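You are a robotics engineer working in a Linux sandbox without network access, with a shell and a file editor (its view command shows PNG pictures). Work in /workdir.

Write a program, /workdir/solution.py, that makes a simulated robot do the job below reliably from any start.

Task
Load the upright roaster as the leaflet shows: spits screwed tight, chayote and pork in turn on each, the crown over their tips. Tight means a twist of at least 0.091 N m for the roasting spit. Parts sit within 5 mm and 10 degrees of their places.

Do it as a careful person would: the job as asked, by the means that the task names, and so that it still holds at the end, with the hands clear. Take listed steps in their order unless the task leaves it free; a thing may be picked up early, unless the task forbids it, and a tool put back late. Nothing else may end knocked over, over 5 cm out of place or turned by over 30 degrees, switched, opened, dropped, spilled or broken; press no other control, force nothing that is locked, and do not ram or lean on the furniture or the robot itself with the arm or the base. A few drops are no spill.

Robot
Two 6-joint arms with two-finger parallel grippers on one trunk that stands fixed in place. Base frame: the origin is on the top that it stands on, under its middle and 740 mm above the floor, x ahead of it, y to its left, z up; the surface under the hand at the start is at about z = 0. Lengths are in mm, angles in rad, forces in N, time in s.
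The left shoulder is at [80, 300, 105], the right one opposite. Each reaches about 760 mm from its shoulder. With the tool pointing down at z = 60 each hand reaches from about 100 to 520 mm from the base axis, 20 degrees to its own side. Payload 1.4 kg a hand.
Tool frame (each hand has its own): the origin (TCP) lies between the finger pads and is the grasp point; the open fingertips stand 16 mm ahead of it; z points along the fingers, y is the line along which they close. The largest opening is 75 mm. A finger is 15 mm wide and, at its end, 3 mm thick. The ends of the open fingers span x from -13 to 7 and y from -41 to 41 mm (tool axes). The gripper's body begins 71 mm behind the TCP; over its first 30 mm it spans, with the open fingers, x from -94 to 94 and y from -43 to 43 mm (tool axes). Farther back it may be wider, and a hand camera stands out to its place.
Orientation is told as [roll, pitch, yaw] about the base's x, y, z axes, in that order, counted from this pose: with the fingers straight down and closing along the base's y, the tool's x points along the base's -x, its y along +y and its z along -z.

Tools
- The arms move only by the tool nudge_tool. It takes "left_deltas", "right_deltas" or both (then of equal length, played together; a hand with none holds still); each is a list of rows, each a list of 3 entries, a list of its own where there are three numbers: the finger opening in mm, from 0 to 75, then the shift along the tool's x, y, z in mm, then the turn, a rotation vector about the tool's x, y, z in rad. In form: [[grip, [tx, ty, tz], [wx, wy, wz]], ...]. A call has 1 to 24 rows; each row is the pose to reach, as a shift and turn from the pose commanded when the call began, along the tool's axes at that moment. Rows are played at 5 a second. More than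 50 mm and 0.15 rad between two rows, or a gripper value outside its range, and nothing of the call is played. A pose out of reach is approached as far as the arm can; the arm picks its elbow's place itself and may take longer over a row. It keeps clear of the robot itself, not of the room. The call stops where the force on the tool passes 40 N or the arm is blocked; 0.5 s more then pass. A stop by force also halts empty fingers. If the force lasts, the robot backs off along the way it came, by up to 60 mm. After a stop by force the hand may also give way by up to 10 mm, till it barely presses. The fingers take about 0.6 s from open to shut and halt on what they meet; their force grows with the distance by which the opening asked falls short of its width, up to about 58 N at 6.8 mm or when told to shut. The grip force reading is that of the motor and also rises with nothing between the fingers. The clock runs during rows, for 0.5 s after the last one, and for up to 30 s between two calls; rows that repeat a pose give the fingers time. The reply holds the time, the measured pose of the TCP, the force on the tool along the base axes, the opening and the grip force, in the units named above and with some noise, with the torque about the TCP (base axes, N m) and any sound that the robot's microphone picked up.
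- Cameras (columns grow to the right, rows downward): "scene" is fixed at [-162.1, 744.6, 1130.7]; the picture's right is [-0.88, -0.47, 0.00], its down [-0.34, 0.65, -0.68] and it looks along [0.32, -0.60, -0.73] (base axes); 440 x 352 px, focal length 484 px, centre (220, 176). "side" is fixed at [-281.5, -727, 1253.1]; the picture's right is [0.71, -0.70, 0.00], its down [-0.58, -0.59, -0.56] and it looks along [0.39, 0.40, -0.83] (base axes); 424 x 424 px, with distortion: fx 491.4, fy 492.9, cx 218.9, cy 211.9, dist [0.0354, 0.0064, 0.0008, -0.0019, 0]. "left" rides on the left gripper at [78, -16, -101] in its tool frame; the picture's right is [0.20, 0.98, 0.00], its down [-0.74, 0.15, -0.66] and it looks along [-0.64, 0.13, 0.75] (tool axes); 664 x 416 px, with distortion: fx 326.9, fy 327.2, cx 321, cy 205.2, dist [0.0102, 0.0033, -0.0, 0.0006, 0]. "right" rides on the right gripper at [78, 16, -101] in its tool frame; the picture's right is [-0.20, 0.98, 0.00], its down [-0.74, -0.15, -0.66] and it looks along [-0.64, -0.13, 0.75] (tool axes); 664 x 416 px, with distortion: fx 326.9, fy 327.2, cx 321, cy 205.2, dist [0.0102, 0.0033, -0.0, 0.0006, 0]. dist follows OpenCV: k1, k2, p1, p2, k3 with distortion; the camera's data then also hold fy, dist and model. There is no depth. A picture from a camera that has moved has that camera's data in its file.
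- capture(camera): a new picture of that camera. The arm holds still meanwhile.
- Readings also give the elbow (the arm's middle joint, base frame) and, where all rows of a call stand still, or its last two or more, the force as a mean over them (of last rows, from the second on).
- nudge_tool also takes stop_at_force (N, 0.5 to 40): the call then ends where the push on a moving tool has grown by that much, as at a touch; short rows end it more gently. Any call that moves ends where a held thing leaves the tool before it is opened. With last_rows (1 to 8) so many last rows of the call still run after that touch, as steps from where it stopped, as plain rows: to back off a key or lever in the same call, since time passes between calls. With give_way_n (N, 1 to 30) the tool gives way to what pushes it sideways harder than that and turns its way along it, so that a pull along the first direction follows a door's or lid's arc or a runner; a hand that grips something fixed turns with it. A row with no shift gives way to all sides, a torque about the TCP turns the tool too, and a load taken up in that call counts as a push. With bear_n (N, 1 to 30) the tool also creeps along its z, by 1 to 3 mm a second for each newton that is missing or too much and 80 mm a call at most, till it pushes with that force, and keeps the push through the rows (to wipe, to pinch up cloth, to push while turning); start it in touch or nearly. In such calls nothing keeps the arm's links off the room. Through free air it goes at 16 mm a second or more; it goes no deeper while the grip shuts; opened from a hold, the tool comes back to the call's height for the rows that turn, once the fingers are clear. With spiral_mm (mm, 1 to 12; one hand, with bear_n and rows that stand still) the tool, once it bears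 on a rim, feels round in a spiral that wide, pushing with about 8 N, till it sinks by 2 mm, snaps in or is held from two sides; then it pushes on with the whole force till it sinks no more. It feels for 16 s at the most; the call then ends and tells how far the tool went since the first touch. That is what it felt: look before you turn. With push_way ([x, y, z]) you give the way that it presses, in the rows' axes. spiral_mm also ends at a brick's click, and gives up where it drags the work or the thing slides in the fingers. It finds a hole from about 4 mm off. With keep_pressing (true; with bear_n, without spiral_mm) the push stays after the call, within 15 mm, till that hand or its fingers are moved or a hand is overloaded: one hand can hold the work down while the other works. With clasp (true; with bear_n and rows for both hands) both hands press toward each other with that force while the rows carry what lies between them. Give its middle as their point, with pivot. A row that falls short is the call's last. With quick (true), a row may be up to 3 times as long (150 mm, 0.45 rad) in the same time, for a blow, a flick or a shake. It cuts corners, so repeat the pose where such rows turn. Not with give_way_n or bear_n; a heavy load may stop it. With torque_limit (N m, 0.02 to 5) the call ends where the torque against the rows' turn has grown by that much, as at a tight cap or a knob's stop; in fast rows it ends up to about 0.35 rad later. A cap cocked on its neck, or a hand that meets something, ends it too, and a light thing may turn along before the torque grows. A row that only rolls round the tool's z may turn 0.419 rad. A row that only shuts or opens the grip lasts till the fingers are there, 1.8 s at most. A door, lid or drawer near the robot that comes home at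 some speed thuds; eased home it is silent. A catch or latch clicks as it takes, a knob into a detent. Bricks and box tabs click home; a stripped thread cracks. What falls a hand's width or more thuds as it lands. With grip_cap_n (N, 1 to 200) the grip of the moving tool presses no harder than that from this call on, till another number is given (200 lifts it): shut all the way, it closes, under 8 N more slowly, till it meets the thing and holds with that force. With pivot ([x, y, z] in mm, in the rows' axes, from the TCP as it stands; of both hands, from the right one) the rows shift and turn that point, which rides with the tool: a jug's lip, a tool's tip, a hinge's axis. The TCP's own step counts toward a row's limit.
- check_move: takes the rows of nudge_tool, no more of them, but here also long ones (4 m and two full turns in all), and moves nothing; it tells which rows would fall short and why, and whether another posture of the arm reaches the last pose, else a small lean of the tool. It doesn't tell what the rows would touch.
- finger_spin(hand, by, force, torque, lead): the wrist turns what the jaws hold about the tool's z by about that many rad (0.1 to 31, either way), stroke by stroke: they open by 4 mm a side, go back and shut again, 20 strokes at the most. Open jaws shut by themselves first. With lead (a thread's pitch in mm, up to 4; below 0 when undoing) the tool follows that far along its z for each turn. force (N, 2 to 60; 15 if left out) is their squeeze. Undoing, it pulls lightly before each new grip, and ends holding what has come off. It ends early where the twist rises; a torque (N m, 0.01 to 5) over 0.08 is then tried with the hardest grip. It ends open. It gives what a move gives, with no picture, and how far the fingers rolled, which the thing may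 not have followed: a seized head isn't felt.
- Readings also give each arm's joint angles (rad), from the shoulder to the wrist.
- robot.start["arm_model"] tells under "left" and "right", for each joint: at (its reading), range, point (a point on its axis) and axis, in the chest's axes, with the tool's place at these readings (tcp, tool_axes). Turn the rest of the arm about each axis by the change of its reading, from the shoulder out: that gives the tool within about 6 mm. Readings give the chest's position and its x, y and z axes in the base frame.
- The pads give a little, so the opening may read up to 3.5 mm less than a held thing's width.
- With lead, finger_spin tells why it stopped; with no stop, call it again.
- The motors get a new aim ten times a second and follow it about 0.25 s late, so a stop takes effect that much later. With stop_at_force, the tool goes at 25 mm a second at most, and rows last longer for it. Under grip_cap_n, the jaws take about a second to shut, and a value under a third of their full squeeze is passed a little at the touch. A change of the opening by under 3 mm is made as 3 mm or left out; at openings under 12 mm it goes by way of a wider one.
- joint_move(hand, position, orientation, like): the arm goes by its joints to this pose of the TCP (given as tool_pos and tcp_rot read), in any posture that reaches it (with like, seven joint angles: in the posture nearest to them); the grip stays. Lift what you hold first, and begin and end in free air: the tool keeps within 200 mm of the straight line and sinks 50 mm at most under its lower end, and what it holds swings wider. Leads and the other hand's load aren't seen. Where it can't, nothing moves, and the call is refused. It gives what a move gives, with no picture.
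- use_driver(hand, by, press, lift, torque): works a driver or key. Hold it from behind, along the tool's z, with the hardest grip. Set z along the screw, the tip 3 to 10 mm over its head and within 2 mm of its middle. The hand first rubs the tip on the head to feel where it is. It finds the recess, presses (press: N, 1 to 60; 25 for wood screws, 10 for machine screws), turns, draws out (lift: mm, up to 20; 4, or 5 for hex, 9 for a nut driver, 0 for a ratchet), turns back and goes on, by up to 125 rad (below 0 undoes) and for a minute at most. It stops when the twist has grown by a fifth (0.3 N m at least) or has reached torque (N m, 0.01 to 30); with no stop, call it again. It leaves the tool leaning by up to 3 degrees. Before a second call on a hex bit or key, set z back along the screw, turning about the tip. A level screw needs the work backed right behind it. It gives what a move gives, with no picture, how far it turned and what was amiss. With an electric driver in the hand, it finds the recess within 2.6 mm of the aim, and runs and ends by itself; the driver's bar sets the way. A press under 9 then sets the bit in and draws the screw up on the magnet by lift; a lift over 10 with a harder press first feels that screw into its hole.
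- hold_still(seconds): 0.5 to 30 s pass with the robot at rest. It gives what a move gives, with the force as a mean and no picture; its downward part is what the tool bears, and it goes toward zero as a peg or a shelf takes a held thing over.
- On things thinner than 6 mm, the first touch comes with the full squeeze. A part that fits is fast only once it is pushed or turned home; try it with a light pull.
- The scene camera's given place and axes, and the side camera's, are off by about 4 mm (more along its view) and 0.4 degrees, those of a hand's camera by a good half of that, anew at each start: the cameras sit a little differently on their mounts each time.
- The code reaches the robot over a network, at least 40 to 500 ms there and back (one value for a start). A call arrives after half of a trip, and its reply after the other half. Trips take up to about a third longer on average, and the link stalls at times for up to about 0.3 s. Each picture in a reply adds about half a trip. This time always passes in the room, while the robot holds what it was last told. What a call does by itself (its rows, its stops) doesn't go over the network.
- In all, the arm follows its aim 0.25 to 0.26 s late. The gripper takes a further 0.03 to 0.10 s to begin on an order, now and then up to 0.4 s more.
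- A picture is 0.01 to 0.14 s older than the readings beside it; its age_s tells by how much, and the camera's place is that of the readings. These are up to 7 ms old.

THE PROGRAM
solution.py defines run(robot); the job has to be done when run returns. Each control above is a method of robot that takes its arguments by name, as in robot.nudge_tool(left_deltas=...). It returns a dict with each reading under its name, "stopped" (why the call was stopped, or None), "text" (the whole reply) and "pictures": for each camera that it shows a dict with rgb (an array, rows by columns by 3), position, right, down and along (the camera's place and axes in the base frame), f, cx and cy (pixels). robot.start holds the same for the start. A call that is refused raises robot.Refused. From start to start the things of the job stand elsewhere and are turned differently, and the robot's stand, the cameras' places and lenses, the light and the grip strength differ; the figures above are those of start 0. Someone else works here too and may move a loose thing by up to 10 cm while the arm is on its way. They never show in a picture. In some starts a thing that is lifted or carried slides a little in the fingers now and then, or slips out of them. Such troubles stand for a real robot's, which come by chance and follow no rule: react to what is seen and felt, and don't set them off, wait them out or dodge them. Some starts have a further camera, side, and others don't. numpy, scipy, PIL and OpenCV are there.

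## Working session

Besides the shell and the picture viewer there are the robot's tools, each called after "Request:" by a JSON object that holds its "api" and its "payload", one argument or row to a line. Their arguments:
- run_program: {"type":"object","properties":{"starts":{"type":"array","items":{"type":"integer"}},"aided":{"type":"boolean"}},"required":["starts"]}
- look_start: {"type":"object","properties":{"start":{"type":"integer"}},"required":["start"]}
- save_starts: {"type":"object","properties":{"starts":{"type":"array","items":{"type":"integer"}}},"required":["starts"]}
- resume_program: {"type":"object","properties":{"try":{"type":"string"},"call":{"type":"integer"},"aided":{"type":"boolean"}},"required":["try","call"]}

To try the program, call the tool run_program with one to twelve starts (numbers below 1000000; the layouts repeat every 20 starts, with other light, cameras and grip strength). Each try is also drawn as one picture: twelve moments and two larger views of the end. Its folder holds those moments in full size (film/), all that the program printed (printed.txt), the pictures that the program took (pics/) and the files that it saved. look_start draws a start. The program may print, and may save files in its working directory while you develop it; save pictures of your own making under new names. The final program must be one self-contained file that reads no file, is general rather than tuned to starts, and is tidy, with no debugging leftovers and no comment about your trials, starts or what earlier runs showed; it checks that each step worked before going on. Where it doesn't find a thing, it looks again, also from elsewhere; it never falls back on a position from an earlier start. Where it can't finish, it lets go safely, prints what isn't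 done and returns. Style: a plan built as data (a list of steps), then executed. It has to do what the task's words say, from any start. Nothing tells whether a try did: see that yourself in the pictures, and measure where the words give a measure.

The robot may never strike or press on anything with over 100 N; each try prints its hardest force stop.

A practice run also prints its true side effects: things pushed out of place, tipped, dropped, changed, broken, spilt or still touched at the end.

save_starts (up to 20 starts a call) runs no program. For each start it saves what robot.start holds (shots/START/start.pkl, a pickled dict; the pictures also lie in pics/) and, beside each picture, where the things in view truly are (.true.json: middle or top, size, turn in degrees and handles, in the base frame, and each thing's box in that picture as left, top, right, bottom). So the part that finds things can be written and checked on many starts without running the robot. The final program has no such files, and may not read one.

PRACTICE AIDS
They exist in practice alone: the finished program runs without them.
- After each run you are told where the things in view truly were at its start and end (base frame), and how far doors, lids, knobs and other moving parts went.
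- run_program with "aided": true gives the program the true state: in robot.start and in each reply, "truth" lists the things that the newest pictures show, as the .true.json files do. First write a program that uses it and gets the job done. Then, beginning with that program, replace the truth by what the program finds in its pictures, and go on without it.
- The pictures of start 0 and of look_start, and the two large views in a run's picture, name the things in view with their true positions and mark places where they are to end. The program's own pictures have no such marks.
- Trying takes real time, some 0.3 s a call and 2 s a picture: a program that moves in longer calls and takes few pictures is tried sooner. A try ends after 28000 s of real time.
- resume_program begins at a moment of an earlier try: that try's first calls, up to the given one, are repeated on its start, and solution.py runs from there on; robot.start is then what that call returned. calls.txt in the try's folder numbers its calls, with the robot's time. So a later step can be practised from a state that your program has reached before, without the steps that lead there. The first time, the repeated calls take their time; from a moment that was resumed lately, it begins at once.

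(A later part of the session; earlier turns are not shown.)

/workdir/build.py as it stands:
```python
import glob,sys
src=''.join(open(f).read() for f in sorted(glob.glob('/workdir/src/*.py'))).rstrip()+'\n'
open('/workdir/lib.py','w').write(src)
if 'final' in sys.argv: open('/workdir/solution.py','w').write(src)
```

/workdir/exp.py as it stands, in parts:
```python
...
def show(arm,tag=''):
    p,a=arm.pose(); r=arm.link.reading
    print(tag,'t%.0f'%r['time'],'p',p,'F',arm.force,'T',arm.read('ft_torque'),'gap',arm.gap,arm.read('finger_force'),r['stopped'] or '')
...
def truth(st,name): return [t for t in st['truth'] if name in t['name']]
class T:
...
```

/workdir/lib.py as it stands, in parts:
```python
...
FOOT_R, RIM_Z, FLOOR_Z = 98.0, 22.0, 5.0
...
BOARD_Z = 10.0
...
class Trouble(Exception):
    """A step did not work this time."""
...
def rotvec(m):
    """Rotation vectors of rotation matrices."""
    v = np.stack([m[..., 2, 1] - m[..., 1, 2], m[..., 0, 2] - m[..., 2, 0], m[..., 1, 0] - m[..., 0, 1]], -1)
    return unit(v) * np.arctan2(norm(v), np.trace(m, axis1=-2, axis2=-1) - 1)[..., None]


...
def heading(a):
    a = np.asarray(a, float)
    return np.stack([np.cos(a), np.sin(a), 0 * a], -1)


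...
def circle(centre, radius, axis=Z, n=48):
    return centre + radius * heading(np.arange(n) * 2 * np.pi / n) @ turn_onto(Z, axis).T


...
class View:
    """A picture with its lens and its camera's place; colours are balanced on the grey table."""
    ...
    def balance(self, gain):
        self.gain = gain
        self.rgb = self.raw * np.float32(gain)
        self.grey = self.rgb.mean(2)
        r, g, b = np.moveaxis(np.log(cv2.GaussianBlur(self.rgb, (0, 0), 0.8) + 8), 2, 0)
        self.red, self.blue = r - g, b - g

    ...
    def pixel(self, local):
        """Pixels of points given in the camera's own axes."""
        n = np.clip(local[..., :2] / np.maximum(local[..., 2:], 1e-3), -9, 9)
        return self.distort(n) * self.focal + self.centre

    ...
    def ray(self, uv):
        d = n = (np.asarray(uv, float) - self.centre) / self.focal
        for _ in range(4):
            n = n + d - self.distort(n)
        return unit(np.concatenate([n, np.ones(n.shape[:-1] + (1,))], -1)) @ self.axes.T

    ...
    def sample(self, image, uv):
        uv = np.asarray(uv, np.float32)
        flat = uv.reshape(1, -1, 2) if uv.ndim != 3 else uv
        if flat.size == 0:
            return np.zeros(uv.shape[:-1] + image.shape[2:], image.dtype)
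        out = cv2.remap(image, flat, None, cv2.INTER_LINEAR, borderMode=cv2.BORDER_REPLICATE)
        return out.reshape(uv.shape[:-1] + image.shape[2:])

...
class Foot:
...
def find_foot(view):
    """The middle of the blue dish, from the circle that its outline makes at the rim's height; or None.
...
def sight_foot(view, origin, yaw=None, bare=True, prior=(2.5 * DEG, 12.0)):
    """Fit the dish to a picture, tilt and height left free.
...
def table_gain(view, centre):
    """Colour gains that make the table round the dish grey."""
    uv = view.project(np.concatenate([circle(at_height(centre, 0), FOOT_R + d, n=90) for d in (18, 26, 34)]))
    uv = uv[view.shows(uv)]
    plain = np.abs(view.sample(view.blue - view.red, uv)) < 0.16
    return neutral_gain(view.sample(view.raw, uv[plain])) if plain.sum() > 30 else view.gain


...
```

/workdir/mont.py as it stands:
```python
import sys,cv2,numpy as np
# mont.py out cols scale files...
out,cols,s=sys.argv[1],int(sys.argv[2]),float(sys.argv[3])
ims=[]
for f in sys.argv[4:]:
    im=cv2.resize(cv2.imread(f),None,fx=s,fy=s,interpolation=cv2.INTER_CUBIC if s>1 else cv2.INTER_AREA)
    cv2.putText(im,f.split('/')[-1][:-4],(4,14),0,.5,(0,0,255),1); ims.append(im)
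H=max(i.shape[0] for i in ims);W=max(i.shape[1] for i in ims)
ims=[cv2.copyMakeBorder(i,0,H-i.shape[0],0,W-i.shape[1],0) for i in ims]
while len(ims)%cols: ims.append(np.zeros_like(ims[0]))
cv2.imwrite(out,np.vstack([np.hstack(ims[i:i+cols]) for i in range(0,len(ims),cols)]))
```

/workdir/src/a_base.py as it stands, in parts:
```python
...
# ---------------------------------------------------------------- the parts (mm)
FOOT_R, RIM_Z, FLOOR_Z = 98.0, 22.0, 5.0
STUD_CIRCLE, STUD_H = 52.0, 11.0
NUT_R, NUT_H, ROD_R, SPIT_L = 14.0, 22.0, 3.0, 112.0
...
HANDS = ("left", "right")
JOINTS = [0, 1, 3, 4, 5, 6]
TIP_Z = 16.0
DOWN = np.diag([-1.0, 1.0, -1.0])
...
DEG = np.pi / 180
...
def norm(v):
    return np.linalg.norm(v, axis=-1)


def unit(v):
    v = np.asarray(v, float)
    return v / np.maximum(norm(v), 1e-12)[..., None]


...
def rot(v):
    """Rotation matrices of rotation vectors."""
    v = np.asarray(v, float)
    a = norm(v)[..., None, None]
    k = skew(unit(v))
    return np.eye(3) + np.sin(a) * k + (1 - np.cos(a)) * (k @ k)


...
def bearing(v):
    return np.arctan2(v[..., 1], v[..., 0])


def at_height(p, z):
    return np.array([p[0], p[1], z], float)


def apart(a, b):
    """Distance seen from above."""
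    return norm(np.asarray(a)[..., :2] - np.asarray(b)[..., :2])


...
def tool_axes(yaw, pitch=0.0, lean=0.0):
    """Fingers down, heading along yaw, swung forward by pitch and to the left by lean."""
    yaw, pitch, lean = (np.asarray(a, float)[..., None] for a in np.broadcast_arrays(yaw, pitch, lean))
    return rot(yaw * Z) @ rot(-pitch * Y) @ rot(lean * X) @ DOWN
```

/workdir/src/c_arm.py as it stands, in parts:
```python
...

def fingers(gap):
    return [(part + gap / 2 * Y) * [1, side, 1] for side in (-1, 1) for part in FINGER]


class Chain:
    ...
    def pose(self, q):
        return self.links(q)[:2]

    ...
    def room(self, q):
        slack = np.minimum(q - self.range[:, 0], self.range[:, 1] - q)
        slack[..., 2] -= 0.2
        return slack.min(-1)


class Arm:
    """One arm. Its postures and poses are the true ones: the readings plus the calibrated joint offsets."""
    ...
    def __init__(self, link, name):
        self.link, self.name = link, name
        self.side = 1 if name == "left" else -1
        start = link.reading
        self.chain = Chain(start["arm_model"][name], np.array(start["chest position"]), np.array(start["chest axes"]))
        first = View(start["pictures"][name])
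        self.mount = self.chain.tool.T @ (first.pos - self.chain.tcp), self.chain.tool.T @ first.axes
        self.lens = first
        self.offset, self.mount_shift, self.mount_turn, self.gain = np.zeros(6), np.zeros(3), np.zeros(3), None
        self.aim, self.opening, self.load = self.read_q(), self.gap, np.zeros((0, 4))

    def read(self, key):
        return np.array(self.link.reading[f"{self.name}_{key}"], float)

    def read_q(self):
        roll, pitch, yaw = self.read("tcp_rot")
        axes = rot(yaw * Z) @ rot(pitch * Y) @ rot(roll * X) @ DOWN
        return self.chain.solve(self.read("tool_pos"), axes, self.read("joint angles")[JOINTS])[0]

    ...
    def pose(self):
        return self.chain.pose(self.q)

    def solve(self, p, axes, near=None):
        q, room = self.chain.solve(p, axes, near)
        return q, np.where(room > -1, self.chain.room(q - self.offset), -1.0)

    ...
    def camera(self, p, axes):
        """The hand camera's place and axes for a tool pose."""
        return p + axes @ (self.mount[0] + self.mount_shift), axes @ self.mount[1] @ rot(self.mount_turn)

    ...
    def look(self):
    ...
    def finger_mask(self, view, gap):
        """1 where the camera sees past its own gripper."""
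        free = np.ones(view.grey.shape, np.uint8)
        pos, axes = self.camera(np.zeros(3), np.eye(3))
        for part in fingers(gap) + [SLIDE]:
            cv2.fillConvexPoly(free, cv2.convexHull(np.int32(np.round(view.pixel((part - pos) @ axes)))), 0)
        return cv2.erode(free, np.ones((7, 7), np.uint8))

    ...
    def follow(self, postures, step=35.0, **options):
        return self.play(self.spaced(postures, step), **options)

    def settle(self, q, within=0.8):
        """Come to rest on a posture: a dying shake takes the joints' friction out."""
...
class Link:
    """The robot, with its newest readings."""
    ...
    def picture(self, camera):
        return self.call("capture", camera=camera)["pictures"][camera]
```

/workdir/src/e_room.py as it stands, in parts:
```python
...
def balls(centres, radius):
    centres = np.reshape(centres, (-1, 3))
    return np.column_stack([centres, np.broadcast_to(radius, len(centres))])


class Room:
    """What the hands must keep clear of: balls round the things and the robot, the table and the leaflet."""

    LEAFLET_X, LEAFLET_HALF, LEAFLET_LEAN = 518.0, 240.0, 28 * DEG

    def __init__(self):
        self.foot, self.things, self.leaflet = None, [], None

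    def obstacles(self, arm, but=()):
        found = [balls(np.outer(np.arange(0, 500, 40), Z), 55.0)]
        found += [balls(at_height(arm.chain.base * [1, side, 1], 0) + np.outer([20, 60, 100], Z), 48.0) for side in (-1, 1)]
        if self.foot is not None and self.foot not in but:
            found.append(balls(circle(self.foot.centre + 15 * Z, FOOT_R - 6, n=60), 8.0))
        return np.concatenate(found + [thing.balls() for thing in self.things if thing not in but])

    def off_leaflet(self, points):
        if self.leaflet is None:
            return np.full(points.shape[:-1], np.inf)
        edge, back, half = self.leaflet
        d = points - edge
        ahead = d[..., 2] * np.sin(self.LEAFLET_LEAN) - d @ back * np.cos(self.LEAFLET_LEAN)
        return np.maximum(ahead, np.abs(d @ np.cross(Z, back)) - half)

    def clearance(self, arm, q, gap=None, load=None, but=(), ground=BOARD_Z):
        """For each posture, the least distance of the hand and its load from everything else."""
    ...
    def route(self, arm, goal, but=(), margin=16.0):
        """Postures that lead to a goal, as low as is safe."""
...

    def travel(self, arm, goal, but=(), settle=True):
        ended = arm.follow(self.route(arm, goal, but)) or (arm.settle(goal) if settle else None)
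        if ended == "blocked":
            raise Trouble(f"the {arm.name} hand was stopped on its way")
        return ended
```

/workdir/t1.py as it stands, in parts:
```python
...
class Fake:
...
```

```bash
cd /workdir; python3 - <<'E'
import re
p='src/a_base.py'; s=open(p).read()
s=s.replace("FOOT_R, RIM_Z, FLOOR_Z = 98.0, 22.0, 5.0","FOOT_R, RIM_Z, FLOOR_Z = 98.0, 22.0, 8.0").replace("STUD_CIRCLE, STUD_H = 52.0, 11.0","STUD_CIRCLE, STUD_R, STUD_H = 52.0, 3.0, 12.0")
open(p,'w').write(s)
p='src/c_arm.py'; s=open(p).read()
s=s.replace('''    def solve(self, p, axes, near=None):
        q, room''','''    def body(self, q=None, hand=True):
        """Balls round the arm's links."""
        p, axes, _, joints = self.chain.links(self.q if q is None else q)
        t = np.linspace(0, 1, 7)[:, None]
        links = [joints[..., i, None, :] * (1 - t) + joints[..., i + 1, None, :] * t for i in (1, 2)]
        if hand:
            links += [joints[..., 4:, :], p[..., None, :] + HAND_BALLS @ np.swapaxes(axes, -1, -2)]
        centres = np.concatenate(links, -2)
        return np.concatenate([centres, np.full(centres.shape[:-1] + (1,), 46.0)], -1)

    def solve(self, p, axes, near=None):
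        q, room''')
s=s.replace('''

def fingers(gap):''','''HAND_BALLS = np.array([[-10, 0, -20], [-45, -25, -65], [-45, 25, -65], [-44, 0, -110], [20, 0, -110], [80, 0, -105]])


def fingers(gap):''')
open(p,'w').write(s)

p='src/e_room.py'; s=open(p).read()
s=s.replace('''    LEAFLET_X, LEAFLET_HALF, LEAFLET_LEAN = 518.0, 240.0, 28 * DEG

    def __init__(self):
        self.foot, self.things, self.leaflet = None, [], None

    def obstacles(self, arm, but=()):
        found = [balls(np.outer(np.arange(0, 500, 40), Z), 55.0)]
        found += [balls(at_height(arm.chain.base * [1, side, 1], 0) + np.outer([20, 60, 100], Z), 48.0) for side in (-1, 1)]
''','''    LEAFLET_LEAN = 28 * DEG

    def __init__(self, arms):
        self.arms, self.foot, self.things, self.leaflet = arms, None, [], None
        self.posts = np.concatenate([balls(np.outer(np.arange(0, 500, 40), Z), 55.0)] + [
            balls(at_height(arm.chain.base, 0) + np.outer([20, 60, 100], Z), 48.0) for arm in arms])

    def other(self, arm):
        return self.arms[arm is self.arms[0]]

    def obstacles(self, arm, but=()):
        found = [self.posts, self.other(arm).body()]
''')
s=s.replace('''    def travel(self, arm, goal, but=(), settle=True):
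        ended = arm.follow(self.route(arm, goal, but)) or (arm.settle(goal) if settle else None)
''','''    def travel(self, arm, goal, but=()):
        ended = arm.follow(self.route(arm, goal, but) + [goal] * 2)
''')
open(p,'w').write(s)

open('src/f_cal.py','w').write('''# ---------------------------------------------------------------- where to look from
def viewpoints(room, arm, target, distance, count=1500, lowest=100.0, seed=0):
    """Random safe postures that show a target in the upper middle of the hand's picture."""
    chance = np.random.default_rng(seed)
    out = bearing(target - arm.chain.base)
    axes = rot(out * Z) @ tool_axes(0, chance.uniform(-25, 45, count) * DEG, chance.uniform(-30, 30, count) * DEG)
    axes = axes @ rot(chance.uniform(-110, 110, (count, 1)) * DEG * Z)
    seat, lens = arm.camera(np.zeros(3), axes)
    uv = arm.lens.centre * [1, 0.56] + chance.uniform(-1, 1, (count, 2)) * [90, 15]
    rays = np.einsum("nij,nj->ni", lens, arm.lens.ray(uv) @ arm.lens.axes)
    p = target - rays * chance.uniform(*distance, (count, 1)) - seat
    keep = (rays[:, 2] < -0.5) & (p[:, 2] > lowest) & (apart(p, arm.chain.base) > 120)
    q, slack = arm.solve(p[keep], axes[keep])
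    q = q[(slack > 0.06) & (np.abs(q[:, 0]) < 105 * DEG)]
    return q[room.clearance(arm, q, ground=lowest - TIP_Z - 30) > 25] if len(q) else q


def in_sight(room, arm, q, points, margin=25):
    """For each posture, how many pixels to the millimetre each point would get; 0 where it wouldn't show."""
    eyes, lenses = arm.camera(*arm.chain.pose(q))
    free = cv2.erode(arm.finger_mask(arm.lens, arm.opening), np.ones((margin, margin), np.uint8), borderValue=0)
    standing = np.concatenate([room.posts, room.other(arm).body()])
    grades = np.zeros((len(q), len(points)))
    for grade, eye, lens, links in zip(grades, eyes, lenses, arm.body(q, hand=False)):
        local = (points - eye) @ lens
        shown = np.nonzero((arm.lens.sample(free, arm.lens.pixel(local)) > 0) & (local[:, 2] > 50))[0]
        rays, blocks = unit(points[shown] - eye), np.concatenate([standing, links])
        along = np.clip(rays @ (blocks[:, :3] - eye).T, 0, norm(local[shown])[:, None])
        hidden = (norm(blocks[:, :3] - eye) ** 2 - 2 * along * (rays @ (blocks[:, :3] - eye).T) + along ** 2 < blocks[:, 3] ** 2).any(1)
        grade[shown] = ~hidden * arm.lens.focal[0] / norm(local[shown]) * np.maximum(-rays[:, 2], 0)
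    return grades


def tour(postures, first):
    """An order that makes a short way through some postures."""
    left, way = list(postures), [first]
    while left:
        way.append(left.pop(int(np.argmin((np.abs(np.array(left) - way[-1]) * [2, 1, 1, 1, 1, 1]).max(1)))))
    return way[1:]


def spread_out(postures, count):
    """Some of the postures, as unlike each other as can be."""
    weights = np.array([1, 1, 1, 1.5, 1.5, 0.6])
    chosen = [postures[np.argmin(norm((postures - postures.mean(0)) * weights))]]
    while len(chosen) < min(count, len(postures)):
        chosen.append(postures[np.argmax(norm((postures[:, None] - chosen) * weights).min(1))])
    return chosen


def covering(room, arm, cells, wanted, most, seed=0):
    """Postures whose pictures together show each cell of the table as often as wanted."""
    chance = np.random.default_rng(seed)
    targets = cells[chance.choice(len(cells), 24)]
    pool = np.concatenate([viewpoints(room, arm, t, (240, 400), 250, 110, seed + i) for i, t in enumerate(targets)])
    worth = np.clip((in_sight(room, arm, pool, cells) - 0.4) / 0.3, 0, 1)
    chosen, missing = [], np.array(wanted, float)
    while len(chosen) < most and len(pool):
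        gains = np.minimum(worth, missing) @ (missing + 0.2)
        best = np.argmax(gains)
        if gains[best] < 12:
            break
        chosen.append(pool[best])
        missing = np.maximum(missing - worth[best], 0)
        worth[np.abs(pool - pool[best]).max(1) < 0.35] = 0
    return chosen
''')
E
cat > t9.py <<'E'
from t1 import *
for i in (0,4,10,15):
    st=pickle.load(open(f'shots/{i}/start.pkl','rb'))
    link=Link(Fake(st)); arms=[Arm(link,h) for h in HANDS]; room=Room(arms)
    c=np.array([t for t in __import__('json').load(open(f'shots/{i}/pics/000_scene.true.json')) if 'foot' in t['name']][0]['centre'])
    room.foot=Foot(c); room.leaflet=(at_height(c,0)+125*X,X,1000)
    for arm in arms:
        o=room.other(arm); q,_=o.solve(np.array([190,o.side*490,150.]),tool_axes(o.side*55*DEG,15*DEG)); o.offset=q-o.read_q()
        t=time.time()
        g=np.mgrid[110:600:25,c[1]-575:c[1]+576:25].reshape(2,-1).T; cells=np.column_stack([g,np.full(len(g),10)])
        cells=cells[(cells[:,1]*arm.side>-30)&(apart(cells,c)>90)&(apart(cells,arm.chain.base)>75)&~((cells[:,0]>520)&(abs(cells[:,1]-c[1])<180))]
        Q=covering(room,arm,cells,np.full(len(cells),2.),14)
        G=in_sight(room,arm,np.array(Q),cells)
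        V=viewpoints(room,arm,at_height(c,15),(260,400),lowest=110)
        print(i,arm.name,len(cells),len(Q),'t%.1f'%(time.time()-t),'seen0',((G>.45).sum(0)==0).sum(),'seen1',((G>.45).sum(0)==1).sum(),'footviews',len(V), cells[(G>.45).sum(0)==0][:6,:2].tolist())
        o.offset=o.offset*0
E
python3 build.py; python3 t9.py
```

```text
Traceback (most recent call last):
  File "/workdir/t9.py", line 5, in <module>
    c=np.array([t for t in __import__('json').load(open(f'shots/{i}/pics/000_scene.true.json')) if 'foot' in t['name']][0]['centre'])
                                                                                                             ~^^^^^^^^
TypeError: string indices must be integers, not 'str'
```

```bash
cd /workdir; sed -i "s/true.json')) if 'foot'/true.json'))['things'] if 'foot'/" t9.py; python3 t9.py
```

```text
0 left 366 10 t0.9 seen0 0 seen1 5 footviews 313 []
0 right 529 14 t1.0 seen0 0 seen1 24 footviews 344 []
4 left 461 12 t0.9 seen0 0 seen1 14 footviews 403 []
4 right 407 11 t0.9 seen0 0 seen1 9 footviews 344 []
10 left 549 14 t0.9 seen0 0 seen1 13 footviews 322 []
10 right 332 9 t0.9 seen0 0 seen1 8 footviews 261 []
15 left 277 7 t0.9 seen0 0 seen1 11 footviews 140 []
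15 right 611 14 t0.9 seen0 1 seen1 36 footviews 411 [[110.0, -708.0]]
```

```bash
cd /workdir; cat > src/g_job.py <<'E'
# ---------------------------------------------------------------- taking bearings
class Scout:
    """Finds the roaster, calibrates the arms on it and keeps track of what lies where."""

    def __init__(self, robot):
        self.link = Link(robot)
        self.arms = [Arm(self.link, name) for name in HANDS]
        self.room = Room(self.arms)
        self.views = []

    def park(self, arm):
        place, axes = arm.chain.base * [1, 1, 0] + [130, arm.side * 190, 150], tool_axes(arm.side * 55 * DEG, 15 * DEG)
        if norm(arm.pose()[0] - place) > 20:
            self.room.travel(arm, arm.solve(place, axes)[0])

    def use(self, arm):
        """Give one arm the table to itself."""
        self.park(self.room.other(arm))
        return arm

    def look_from(self, arm, q):
        self.room.travel(arm, q)
        view = arm.look()
        self.room.mask_robot(arm, view)
        return view

    def find_roaster(self):
        for arm in self.arms:
            self.park(arm)
        centre = find_foot(View(self.link.picture("scene")))
        for arm, swing in [(arm, swing) for swing in (-40, -15, -60) for arm in self.arms]:
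            if centre is None:
                axes = tool_axes(arm.side * swing * DEG, 12 * DEG)
                place = at_height(arm.chain.base + 230 * heading(arm.side * swing * DEG), 170)
                centre = find_foot(self.look_from(self.use(arm), arm.solve(place, axes)[0]))
        if centre is None:
            raise Trouble("the roaster's foot is nowhere to be seen")
        self.room.foot = Foot(centre)
        self.room.leaflet = (self.room.foot.centre + (FOOT_R + 25) * X, X, np.inf)

    def calibrate(self, arm):
        """Look at the foot from unlike postures, and fit the arm's errors to the pictures."""
        foot = self.room.foot
        pool = viewpoints(self.room, self.use(arm), foot.centre + 15 * Z, (260, 400), lowest=110, seed=len(self.views))
        pool = pool[(in_sight(self.room, arm, pool, foot.centre + circle(RIM_Z * Z, 70, n=8)) > 0).all(1)]
        if len(pool) < 8:
            raise Trouble(f"the {arm.name} hand can't get a view of the foot")
        views = [self.look_from(arm, q) for q in tour(spread_out(pool, 8), arm.q)]
        seen = [(view, centre) for view in views if (centre := find_foot(view)) is not None]
        if len(seen) < 4:
            raise Trouble("the foot is not where it was")
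        arm.gain = np.median([table_gain(view, centre) for view, centre in seen], 0)
        for view in views:
            view.balance(arm.gain)
        sightings, yaw = [], None
        for view, centre in seen:
            sighting = sight_foot(view, centre, yaw)
            if sighting and sighting["studs"] >= 2:
                sightings.append((view, sighting))
                yaw = bearing(sighting["axes"][:, 0])
        if len(sightings) < 4:
            raise Trouble("the foot's studs don't show")
        self.room.foot, misfit = calibrate(arm, sightings, foot, 15.0 if foot.yaw is None else 1.0)
        for view in views:
            arm.place(view)
        self.views += views
        return misfit, len(sightings)

    def survey(self, arm, wanted=2.0):
        """Photograph this arm's half of the table."""
        foot = self.room.foot.centre
        cells = np.mgrid[110:600:25, foot[1] - 575:foot[1] + 576:25, BOARD_Z:BOARD_Z + 1].reshape(3, -1).T
        behind = (cells[:, 0] > foot[0] + 150) & (np.abs(cells[:, 1] - foot[1]) < 170)
        cells = cells[(cells[:, 1] * arm.side > -30) & (apart(cells, foot) > 90) & (apart(cells, arm.chain.base) > 75) & ~behind]
        for q in tour(covering(self.room, self.use(arm), cells, np.full(len(cells), wanted), 13, len(self.views)), arm.q):
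            self.views.append(self.look_from(arm, q))
E
python3 - <<'E'
p='/workdir/src/e_room.py'; s=open(p).read()
s=s.replace('''    def off_leaflet(self''','''    def mask_robot(self, arm, view):
        """Strike the robot's own parts from a picture."""
        for *centre, radius in np.concatenate([self.posts, arm.body(hand=False), self.other(arm).body()]):
            rim = (circle(np.array(centre), radius, unit(centre - view.pos), 16) - view.pos) @ view.axes
            if rim[:, 2].min() > 10:
                cv2.fillConvexPoly(view.free, np.int32(view.pixel(rim)), 0)

    def off_leaflet(self''')
open(p,'w').write(s)
E
python3 build.py
cat > solution.py <<'E'
import sys; sys.path.insert(0,'/workdir')
from exp import *
@guarded
def run(robot):
    S=Scout(robot); S.find_roaster(); T0={}
    print('foot',S.room.foot.centre,truth(robot.start,'foot')[0]['centre'] if truth(robot.start,'foot') else None)
    order=S.arms if S.room.foot.centre[1]>0 else S.arms[::-1]
    close=[]
    for arm in order:
        print(arm.name,S.calibrate(arm),arm.offset/DEG,S.room.foot.centre)
        S.survey(arm)
        things={}
        for n,k,o in robot.log:
            for t in o.get('truth',[]): things[(t['name'],)+tuple(np.round(np.array(t['centre'][:2])/8))]=t
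        things=list(things.values())
        S.room.things=[T(balls(t['centre'],60 if 'spit' in t['name'] or 'crown' in t['name'] else 25)*[1,1,0,1]+[0,0,-15 if 'spit' in t['name'] or 'crown' in t['name'] else 15,0]) for t in things if 'foot' not in t['name']]
        mine=[t for t in things if t['centre'][1]*arm.side>-60]
        rings=sorted([t for t in mine if 'round' in t['name']],key=lambda t:-t['tilt'])[:3]
        old=S.room.leaflet; S.room.leaflet=(np.array([520,S.room.foot.centre[1],0]),X,240)
        Q=[]
        for t in [t for t in mine if 'spit' in t['name'] or 'crown' in t['name']]+rings:
            pool=viewpoints(S.room,arm,np.array(t['centre']),(170,230),800,65)
            if len(pool)>2:
                g=in_sight(S.room,arm,pool,np.array([t['centre']]))[:,0]; pool=pool[g>=np.percentile(g,60)]
                Q+=spread_out(pool,1 if 'round' in t['name'] else 2)
        for q in tour(Q,arm.q): close.append(S.look_from(arm,q))
        S.park(arm); S.room.leaflet=old
    def slim(v): return dict(rgb=v.raw.astype(np.uint8),pos=v.pos,axes=v.axes,focal=v.focal,centre=v.centre,dist=v.dist,free=v.free,gain=v.gain,tool=v.tool)
    pickle.dump(dict(views=[slim(v) for v in S.views],close=[slim(v) for v in close],things=things,foot=(S.room.foot.centre,S.room.foot.yaw),
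        cal=[(a.offset,a.mount_shift,a.mount_turn,a.gain) for a in S.arms]),open('data.pkl','wb'))
    print(len(S.views),len(close),len(things),'t',S.link.reading['time'])
    robot.log=[(n,k,{a:b for a,b in o.items() if a!='pictures' or n=='start'}) for n,k,o in robot.log]
E
df -h /workdir | tail -1
```

```text
/dev/vda        252G  2.1G   80G   3% /
```

Request:
{"api": "run_program", "payload": {
  "starts": [20,24],
  "aided": true
}}

```text
start 20: the program ran to its end; ended at 0 s after 1 calls; force stops 0; side effects: none; picture: runs/020_start20/film.png
truly, at the start (base frame, mm): roaster foot middle [337.0, -151.0, 11.0], turned -86.0 degrees; chayote round middle [229.0, 289.0, 16.0], turned 97.0 degrees; pork round middle [230.0, -384.0, 19.0], turned -176.0 degrees; chayote round middle [292.0, 259.0, 19.0], turned -178.0 degrees; pork round middle [348.0, -377.0, 19.0], turned -114.0 degrees; chayote round middle [185.0, 215.0, 15.0], turned 36.0 degrees; pork round middle [296.0, -528.0, 19.0], turned 178.0 degrees; chayote round middle [289.0, 1.0, 19.0], turned -79.0 degrees; pork round middle [324.0, -440.0, 19.0], turned -90.0 degrees; chayote round middle [214.0, -7.0, 16.0], turned -135.0 degrees; pork round middle [174.0, -543.0, 9.0], turned 22.0 degrees; chayote round middle [150.0, 80.0, 9.0], turned 163.0 degrees; pork round middle [355.0, -530.0, 19.0], turned 178.0 degrees; roaster crown middle [474.0, -480.0, 25.0], turned -126.0 degrees; roasting spit middle [357.0, 283.0, 14.0], turned -21.0 degrees; roasting spit middle [495.0, 244.0, 19.0], turned 88.0 degrees
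truly, at the end (base frame, mm): roaster foot middle [337.0, -151.0, 11.0], turned -86.0 degrees; chayote round middle [229.0, 289.0, 16.0], turned 97.0 degrees; pork round middle [230.0, -384.0, 19.0], turned -176.0 degrees; chayote round middle [292.0, 259.0, 19.0], turned -178.0 degrees; pork round middle [348.0, -377.0, 19.0], turned -114.0 degrees; chayote round middle [185.0, 215.0, 15.0], turned 36.0 degrees; pork round middle [296.0, -528.0, 19.0], turned 178.0 degrees; chayote round middle [289.0, 1.0, 19.0], turned -79.0 degrees; pork round middle [324.0, -440.0, 19.0], turned -90.0 degrees; chayote round middle [214.0, -7.0, 16.0], turned -135.0 degrees; pork round middle [174.0, -543.0, 9.0], turned 22.0 degrees; chayote round middle [150.0, 80.0, 9.0], turned 163.0 degrees; pork round middle [355.0, -530.0, 19.0], turned 178.0 degrees; roaster crown middle [474.0, -480.0, 25.0], turned -126.0 degrees; roasting spit middle [357.0, 283.0, 14.0], turned -21.0 degrees; roasting spit middle [495.0, 244.0, 19.0], turned 88.0 degrees
Traceback (most recent call last):
  File "/workdir/exp.py", line 19, in run
    try: f(rb)
         ~^^^^
  File "solution.py", line 5, in run
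    S=Scout(robot); S.find_roaster(); T0={}
                    ~~~~~~~~~~~~~~^^
  File "/workdir/lib.py", line 830, in find_roaster
    self.park(arm)
    ~~~~~~~~~^^^^^
  File "/workdir/lib.py", line 815, in park
    self.room.travel(arm, arm.solve(place, axes)[0])
    ~~~~~~~~~~~~~~~~^^^^^^^^^^^^^^^^^^^^^^^^^^^^^^^^
  File "/workdir/lib.py", line 730, in travel
    ended = arm.follow(self.route(arm, goal, but) + [goal] * 2)
  File "/workdir/lib.py", line 418, in follow
    return self.play(self.spaced(postures, step), **options)
           ~~~~~~~~~^^^^^^^^^^^^^^^^^^^^^^^^^^^^^^^^^^^^^^^^
  File "/workdir/lib.py", line 393, in play
    reply = self.link.call("nudge_tool", **{self.name + "_deltas": self.rows(part)}, **options)
  File "/workdir/lib.py", line 469, in call
    raise Trouble(f"{control} was refused: {refusal}") from None
lib.Trouble: nudge_tool was refused: 75.1 is not a number from 0 to 75

start 24: the program ran to its end; ended at 0 s after 1 calls; force stops 0; side effects: none; picture: runs/020_start24/film.png
truly, at the start (base frame, mm): roaster foot middle [344.0, 55.0, 11.0], turned -90.0 degrees; chayote round middle [244.0, 430.0, 19.0], turned -90.0 degrees; pork round middle [262.0, -122.0, 19.0], turned -23.0 degrees; chayote round middle [307.0, 433.0, 19.0], turned 28.0 degrees; pork round middle [324.0, -160.0, 19.0], turned -90.0 degrees; chayote round middle [167.0, 191.0, 9.0], turned -58.0 degrees; pork round middle [189.0, -156.0, 15.0], turned -58.0 degrees; chayote round middle [148.0, 299.0, 9.0], turned -25.0 degrees; pork round middle [324.0, -240.0, 19.0], turned -90.0 degrees; chayote round middle [176.0, 460.0, 9.0], turned -155.0 degrees; pork round middle [184.0, -256.0, 14.0], turned -8.0 degrees; chayote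 round middle [256.0, 235.0, 19.0], turned -130.0 degrees; pork round middle [390.0, -333.0, 19.0], turned -123.0 degrees; roaster crown middle [422.0, -167.0, 25.0], turned -96.0 degrees; roasting spit middle [533.0, 296.0, 17.0], turned -1.0 degrees; roasting spit middle [400.0, 367.0, 20.0], turned 2.0 degrees
truly, at the end (base frame, mm): roaster foot middle [344.0, 55.0, 11.0], turned -90.0 degrees; chayote round middle [244.0, 430.0, 19.0], turned -90.0 degrees; pork round middle [262.0, -122.0, 19.0], turned -23.0 degrees; chayote round middle [307.0, 433.0, 19.0], turned 28.0 degrees; pork round middle [324.0, -160.0, 19.0], turned -90.0 degrees; chayote round middle [167.0, 191.0, 9.0], turned -58.0 degrees; pork round middle [189.0, -156.0, 15.0], turned -58.0 degrees; chayote round middle [148.0, 299.0, 9.0], turned -25.0 degrees; pork round middle [324.0, -240.0, 19.0], turned -90.0 degrees; chayote round middle [176.0, 460.0, 9.0], turned -155.0 degrees; pork round middle [184.0, -256.0, 14.0], turned -8.0 degrees; chayote round middle [256.0, 235.0, 19.0], turned -130.0 degrees; pork round middle [390.0, -333.0, 19.0], turned -123.0 degrees; roaster crown middle [422.0, -167.0, 25.0], turned -96.0 degrees; roasting spit middle [533.0, 296.0, 17.0], turned -1.0 degrees; roasting spit middle [400.0, 367.0, 20.0], turned 2.0 degrees
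Traceback (most recent call last):
  File "/workdir/exp.py", line 19, in run
    try: f(rb)
         ~^^^^
  File "solution.py", line 5, in run
    S=Scout(robot); S.find_roaster(); T0={}
                    ~~~~~~~~~~~~~~^^
  File "/workdir/lib.py", line 830, in find_roaster
    self.park(arm)
    ~~~~~~~~~^^^^^
  File "/workdir/lib.py", line 815, in park
    self.room.travel(arm, arm.solve(place, axes)[0])
    ~~~~~~~~~~~~~~~~^^^^^^^^^^^^^^^^^^^^^^^^^^^^^^^^
  File "/workdir/lib.py", line 730, in travel
    ended = arm.follow(self.route(arm, goal, but) + [goal] * 2)
  File "/workdir/lib.py", line 418, in follow
    return self.play(self.spaced(postures, step), **options)
           ~~~~~~~~~^^^^^^^^^^^^^^^^^^^^^^^^^^^^^^^^^^^^^^^^
  File "/workdir/lib.py", line 393, in play
    reply = self.link.call("nudge_tool", **{self.name + "_deltas": self.rows(part)}, **options)
  File "/workdir/lib.py", line 469, in call
    raise Trouble(f"{control} was refused: {refusal}") from None
lib.Trouble: nudge_tool was refused: 75.1 is not a number from 0 to 75
```

```bash
cd /workdir; du -sh runs/020*
```

```text
7.8M	runs/020_start20
7.5M	runs/020_start24
```

```bash
cd /workdir; sed -i 's/self.read_q(), self.gap, np.zeros((0, 4))/self.read_q(), OPEN, np.zeros((0, 4))/' src/c_arm.py; sed -i 's/^TIP_Z = 16.0/TIP_Z, OPEN = 16.0, 75.0/' src/a_base.py; python3 build.py
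```

```text
(no output)
```

Request:
{"api": "run_program", "payload": {
  "starts": [20],
  "aided": true
}}

```text
start 20: the program ran to its end; ended at 191 s after 111 calls; force stops 0; side effects: none; picture: runs/021_start20/film.png
truly, at the start (base frame, mm): roaster foot middle [337.0, -151.0, 11.0], turned -86.0 degrees; chayote round middle [229.0, 289.0, 16.0], turned 97.0 degrees; pork round middle [230.0, -384.0, 19.0], turned -176.0 degrees; chayote round middle [292.0, 259.0, 19.0], turned -178.0 degrees; pork round middle [348.0, -377.0, 19.0], turned -114.0 degrees; chayote round middle [185.0, 215.0, 15.0], turned 36.0 degrees; pork round middle [296.0, -528.0, 19.0], turned 178.0 degrees; chayote round middle [289.0, 1.0, 19.0], turned -79.0 degrees; pork round middle [324.0, -440.0, 19.0], turned -90.0 degrees; chayote round middle [214.0, -7.0, 16.0], turned -135.0 degrees; pork round middle [174.0, -543.0, 9.0], turned 22.0 degrees; chayote round middle [150.0, 80.0, 9.0], turned 163.0 degrees; pork round middle [355.0, -530.0, 19.0], turned 178.0 degrees; roaster crown middle [474.0, -480.0, 25.0], turned -126.0 degrees; roasting spit middle [357.0, 283.0, 14.0], turned -21.0 degrees; roasting spit middle [495.0, 244.0, 19.0], turned 88.0 degrees
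truly, at the end (base frame, mm): roaster foot middle [337.0, -151.0, 11.0], turned -86.0 degrees; chayote round middle [229.0, 289.0, 16.0], turned 97.0 degrees; pork round middle [230.0, -384.0, 19.0], turned -176.0 degrees; chayote round middle [292.0, 259.0, 19.0], turned -178.0 degrees; pork round middle [348.0, -377.0, 19.0], turned -114.0 degrees; chayote round middle [185.0, 215.0, 15.0], turned 36.0 degrees; pork round middle [296.0, -528.0, 19.0], turned 178.0 degrees; chayote round middle [289.0, 1.0, 19.0], turned -79.0 degrees; pork round middle [324.0, -440.0, 19.0], turned -90.0 degrees; chayote round middle [214.0, -7.0, 16.0], turned -135.0 degrees; pork round middle [174.0, -543.0, 9.0], turned 22.0 degrees; chayote round middle [150.0, 80.0, 9.0], turned 163.0 degrees; pork round middle [355.0, -530.0, 19.0], turned 178.0 degrees; roaster crown middle [474.0, -480.0, 25.0], turned -126.0 degrees; roasting spit middle [357.0, 283.0, 14.0], turned -21.0 degrees; roasting spit middle [495.0, 244.0, 19.0], turned 88.0 degrees
foot [ 330.95 -163.46    0.  ] [337.0, -151.0, 11.0]
right (1.9450752122350727, 8) [-0.23 -0.14 -0.89 -5.05  0.65 -1.49] [ 363.56 -155.59    0.  ]
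left (2.0032569148728356, 8) [-2.92  3.21 -3.71  2.83 -1.27 -4.42] [ 360.34 -151.03    0.  ]
39 12 16 t 190.6
```

```bash
cd /workdir; du -sh runs/021*
```

```text
83M	runs/021_start20
```

```bash
cd /workdir; cat > ds.py <<'E'
from t1 import *
import glob
def mk(d):
    v=View.__new__(View); v.raw=d['rgb'].astype(np.float32)
    for k in ('pos','axes','focal','centre','dist','free','tool'): setattr(v,k,d[k])
    v.balance(d['gain']); return v
def load(run):
    D=pickle.load(open(f'{run}/data.pkl','rb')); D['views']=[mk(d) for d in D['views']]; D['close']=[mk(d) for d in D['close']]; return D
E
cat > t10.py <<'E'
from ds import *
D=load('runs/021_start20'); L=pickle.load(open('runs/021_start20/log.pkl','rb'))
link=Link(Fake(L[0][2])); arm=Arm(link,'right')
for i,(n,k,o) in enumerate(L[:30]):
    if n=='capture' and k['camera']=='right':
        prev=L[i-1][2]; print(o.keys() if i<6 else '', prev['right_joint angles'],prev['time'],o.get('time'),np.array(o.get('right_joint angles',0))-prev['right_joint angles'])
for v in D['views'][:8]:
    c=find_foot(v); s=sight_foot(v,c)
    print(s['origin'],rotvec(s['axes'])/DEG,s['studs'],s['rim'],s['spread'],v.pos)
E
python3 t10.py; python3 mont.py v/a.png 4 0.6 $(ls runs/021_start20/pics/*right.png | head -9 | tail -8)
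```

```text
dict_keys(['stopped', 'text', 'taken', 'truth']) [-0.232, -0.702, 0.0, 2.4, 1.03, 0.962, 0.799] 8.7 None [ 0.23  0.7   0.   -2.4  -1.03 -0.96 -0.8 ]
 [-0.038, -0.04, 0.0, 1.761, 1.433, 1.103, -0.009] 11.7 None [ 0.04  0.04  0.   -1.76 -1.43 -1.1   0.01]
 [0.742, -0.197, 0.0, 1.738, 1.386, 1.724, 0.483] 14.6 None [-0.74  0.2   0.   -1.74 -1.39 -1.72 -0.48]
 [1.063, -0.354, 0.0, 2.213, 0.906, 2.22, 1.408] 17.6 None [-1.06  0.35  0.   -2.21 -0.91 -2.22 -1.41]
 [1.354, -0.229, 0.0, 2.166, 1.312, 2.272, -0.665] 24.4 None [-1.35  0.23  0.   -2.17 -1.31 -2.27  0.67]
 [0.913, -1.115, 0.0, 2.435, 1.192, 1.934, -1.215] 27.4 None [-0.91  1.11  0.   -2.44 -1.19 -1.93  1.22]
 [0.246, -0.967, 0.0, 2.443, 1.066, 1.374, -1.606] 30.1 None [-0.25  0.97  0.   -2.44 -1.07 -1.37  1.61]
 [-0.079, -0.241, 0.0, 2.065, 1.358, 1.005, -1.824] 32.7 None [ 0.08  0.24  0.   -2.06 -1.36 -1.    1.82]
 [-0.105, 0.028, 0.0, 1.587, 1.307, 1.639, -1.524] 36.8 None [ 0.1  -0.03  0.   -1.59 -1.31 -1.64  1.52]
 [-0.543, 0.56, 0.0, 1.065, 1.175, 1.888, -1.691] 39.6 None [ 0.54 -0.56  0.   -1.06 -1.18 -1.89  1.69]
 [-0.761, -0.281, 0.0, 1.979, 1.396, 1.792, -1.033] 42.9 None [ 0.76  0.28  0.   -1.98 -1.4  -1.79  1.03]
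 [-1.04, 0.408, 0.0, 1.426, 1.389, 1.85, -1.147] 45.5 None [ 1.04 -0.41  0.   -1.43 -1.39 -1.85  1.15]
[ 363.05 -155.22   -0.2 ] [0.15 0.12 3.33] 2 74 0.0818984023089188 [ 153.71 -200.97  238.67]
[ 362.   -154.79   -0.57] [0.03 0.12 3.39] 3 92 0.08256833018236348 [ 208.38 -266.46  258.21]
[ 364.9  -155.71    0.38] [ 0.14 -0.25  3.29] 3 100 0.09042099834919502 [ 137.23 -150.53  260.36]
[ 364.05 -153.06    1.23] [0.51 0.03 3.12] 3 105 0.12554257204971483 [139.69 -37.06 162.78]
[ 363.67 -154.37    0.31] [0.52 0.15 3.46] 3 80 0.07604149029050442 [ 172.24 -219.63  255.19]
[ 357.99 -155.31   -3.03] [-2.3  -0.2   4.71] 3 87 0.08913390363580334 [ 174.82 -360.73  236.2 ]
[ 377.11 -186.13   -1.68] [-2.48 -0.52 -0.07] 3 78 0.08840055781774978 [ 218.63 -375.58  212.26]
[ 362.07 -155.16   -0.3 ] [0.13 0.2  3.37] 3 102 0.12695728368155895 [ 291.88 -391.65  169.19]
```

View /workdir/v/a.png

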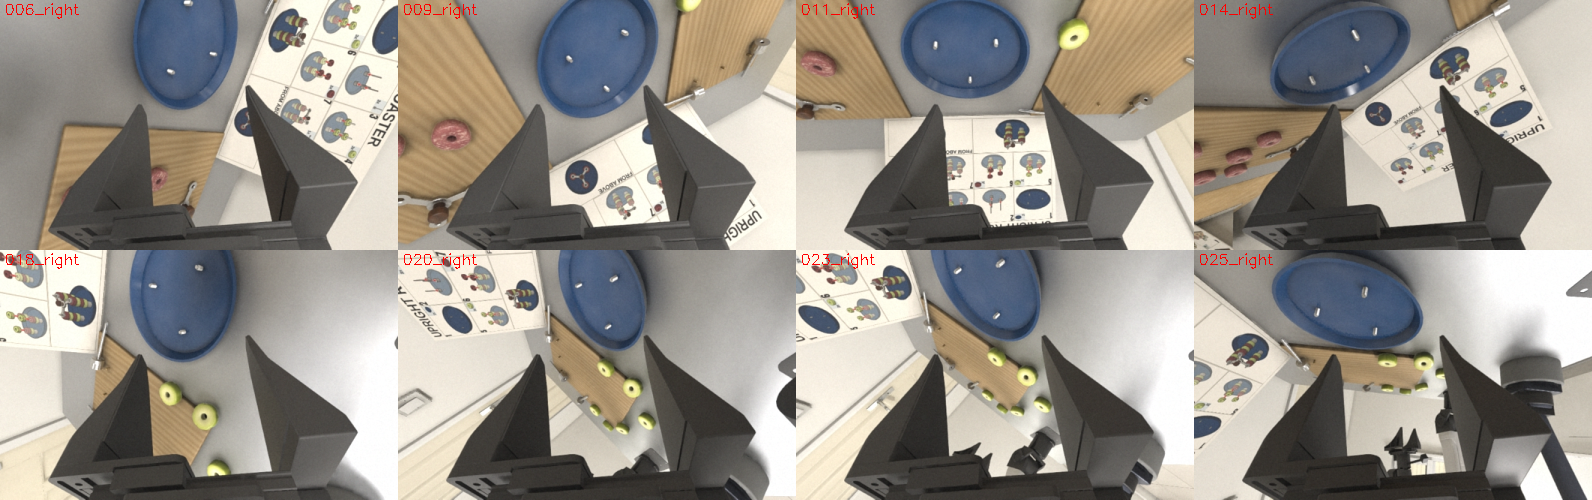

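```bash
cd /workdir; cat > t10.py <<'E'
from ds import *
import json,glob
run='runs/021_start20'
D=load(run); L=pickle.load(open(run+'/log.pkl','rb'))
link=Link(Fake(L[0][2]))
for h,cal in zip(HANDS,D['cal']):
    arm=Arm(link,h); arm.gain=cal[3]; V=[]
    fs=sorted(glob.glob(f'{run}/pics/*_{h}.json'))[1:9]
    J=[L[i-1][2][h+'_joint angles'] for i,(n,k,o) in enumerate(L) if n=='capture' and k['camera']==h]
    Pp=[L[i-1][2][h+'_tool_pos'] for i,(n,k,o) in enumerate(L) if n=='capture' and k['camera']==h]
    for f,j,pp in zip(fs,J,Pp):
        d=json.load(open(f)); d['rgb']=cv2.imread(f[:-4]+'png')[...,::-1]
        v=View(d,arm.gain); axes=v.axes@arm.mount[1].T; p=v.pos-axes@arm.mount[0]
        v.read_q=arm.chain.solve(p,axes,np.array(j)[JOINTS])[0]; v.gap=75; v.free=arm.finger_mask(v,75); V.append(v)
        c=find_foot(v); s=sight_foot(v,c); v.s=s
        print(h,s['origin'],rotvec(s['axes'])/DEG,'dq',(v.read_q-np.array(j)[JOINTS])/DEG,'dp',p-pp,d.get('age_s'))
    for sub in (range(8),[0,1,2,3,4,7]):
      for doubt in (15,.3):
        arm.offset=np.zeros(6)
        f,r=calibrate(arm,[(V[i],V[i].s) for i in sub],Foot([337,-151]),doubt); print(len(sub),doubt,arm.offset/DEG,arm.mount_shift,f.centre,r)
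E
python3 t10.py
```

```text
left [ 346.09 -160.84   -0.  ] [-0.17 -0.45  7.17] dq [-0.    0.22 -0.32  0.09  0.03  0.06] dp [ 0.36 -0.29  0.04] 0.054
left [ 343.81 -159.83    6.34] [-1.1   0.13  7.12] dq [ 0.07  0.02 -0.07 -0.02  0.02  0.06] dp [ 0.07 -0.52  0.11] 0.035
left [ 346.2  -163.24   20.46] [-4.2  -0.14  7.67] dq [-0.03  0.08 -0.02  0.06 -0.06  0.05] dp [ 0.29 -0.32 -0.15] 0.038
left [ 346.38 -166.28   11.66] [-2.56 -0.49  8.  ] dq [-0.01  0.01 -0.01  0.01 -0.07  0.07] dp [ 0.2   0.09 -0.37] 0.031
left [ 344.53 -158.93    1.65] [-0.33  0.83  6.98] dq [-0.02 -0.08  0.1  -0.07  0.01  0.04] dp [-0.03  0.23 -0.31] 0.039
left [ 344.18 -154.8    -4.25] [0.6  0.41 6.79] dq [ 0.05 -0.13  0.35 -0.13 -0.02  0.07] dp [-0.26  0.63 -0.82] 0.042
left [ 345.19 -162.68   11.84] [-3.74 -1.64  7.67] dq [ 0.02  0.02  0.06 -0.1   0.03  0.05] dp [ 0.05  0.28 -0.37] 0.024
left [ 341.88 -162.01   17.32] [-4.46  0.45  7.39] dq [ 0.02 -0.03  0.03 -0.15  0.03  0.03] dp [ 0.11  0.26 -0.79] 0.028
8 15 [-0.34  0.01  0.36  2.07 -1.41 -4.57] [ 4.02  1.34 -0.81] [ 329.83 -151.58    0.  ] 0.8445974746310574
8 0.3 [-1.    0.61 -0.36  2.13 -1.41 -4.49] [ 3.79  1.35 -0.65] [ 336.91 -150.86    0.  ] 0.9136080410951969
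6 15 [-0.35 -0.06  0.26  2.24 -1.35 -4.5 ] [ 3.68  1.24 -0.45] [ 330.13 -151.67    0.  ] 0.725670636741258
6 0.3 [-0.96  0.52 -0.4   2.3  -1.32 -4.4 ] [ 3.47  1.23 -0.27] [ 336.94 -150.91    0.  ] 0.8039147758382554
right [ 330.04 -142.34  -17.59] [3.25 6.21 2.79] dq [-0.1   0.14 -0.13 -0.05 -0.08 -0.11] dp [ 0.58 -0.15 -0.41] 0.039
right [ 322.69 -147.31   -5.55] [1.47 6.73 2.27] dq [-0.03  0.02  0.01  0.    0.03  0.02] dp [ 0.22  0.09 -0.22] 0.043
right [ 329.77 -180.14  -15.65] [-2.53  4.89  2.39] dq [-0.05 -0.03  0.11 -0.09  0.06  0.05] dp [ 0.34  0.22 -0.54] 0.047
right [ 345.1  -180.67  -14.02] [-3.17  3.46  2.73] dq [-0.07  0.02 -0.08 -0.03  0.04 -0.07] dp [0.59 0.2  0.28] 0.037
right [ 352.09 -186.89   -7.07] [-4.41  2.21  2.34] dq [ 0.2  -0.09  0.13  0.09  0.02  0.16] dp [-0.83 -0.07 -0.69] 0.047
right [ 331.81 -176.81  -38.59] [-5.79  4.73  4.35] dq [ 0.18 -0.22  0.02  0.24  0.08  0.31] dp [-0.76 -0.2  -0.87] 0.037
right [ 338.86 -187.32  -36.06] [-2.77  6.28 -0.43] dq [-0.32 -0.17  0.13  0.17 -0.47 -0.28] dp [-0.78  0.55 -0.85] 0.05
right [ 322.55 -146.23  -10.09] [1.46 7.23 2.39] dq [-0.09 -0.12  0.16  0.19  0.03 -0.25] dp [-1.17 -0.07 -0.17] 0.03
8 15 [ 0.11 -0.13 -0.9  -5.04  0.64 -1.49] [ 2.25  1.13 -0.94] [ 362.78 -153.72    0.  ] 1.947460531506926
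8 0.3 [ 3.45 -3.75  1.09 -3.35  0.75 -1.38] [ 4.2   1.5  -3.63] [ 337.63 -150.7     0.  ] 3.021677010864841
6 15 [ 0.62  0.07 -1.03 -4.96  0.71 -1.77] [ 2.23  0.85 -1.11] [ 361.65 -150.83    0.  ] 0.6537117626217306
6 0.3 [ 3.43 -3.63  1.14 -3.38  0.82 -1.79] [ 3.56  0.75 -3.04] [ 337.38 -150.82    0.  ] 2.5080977609300508
```

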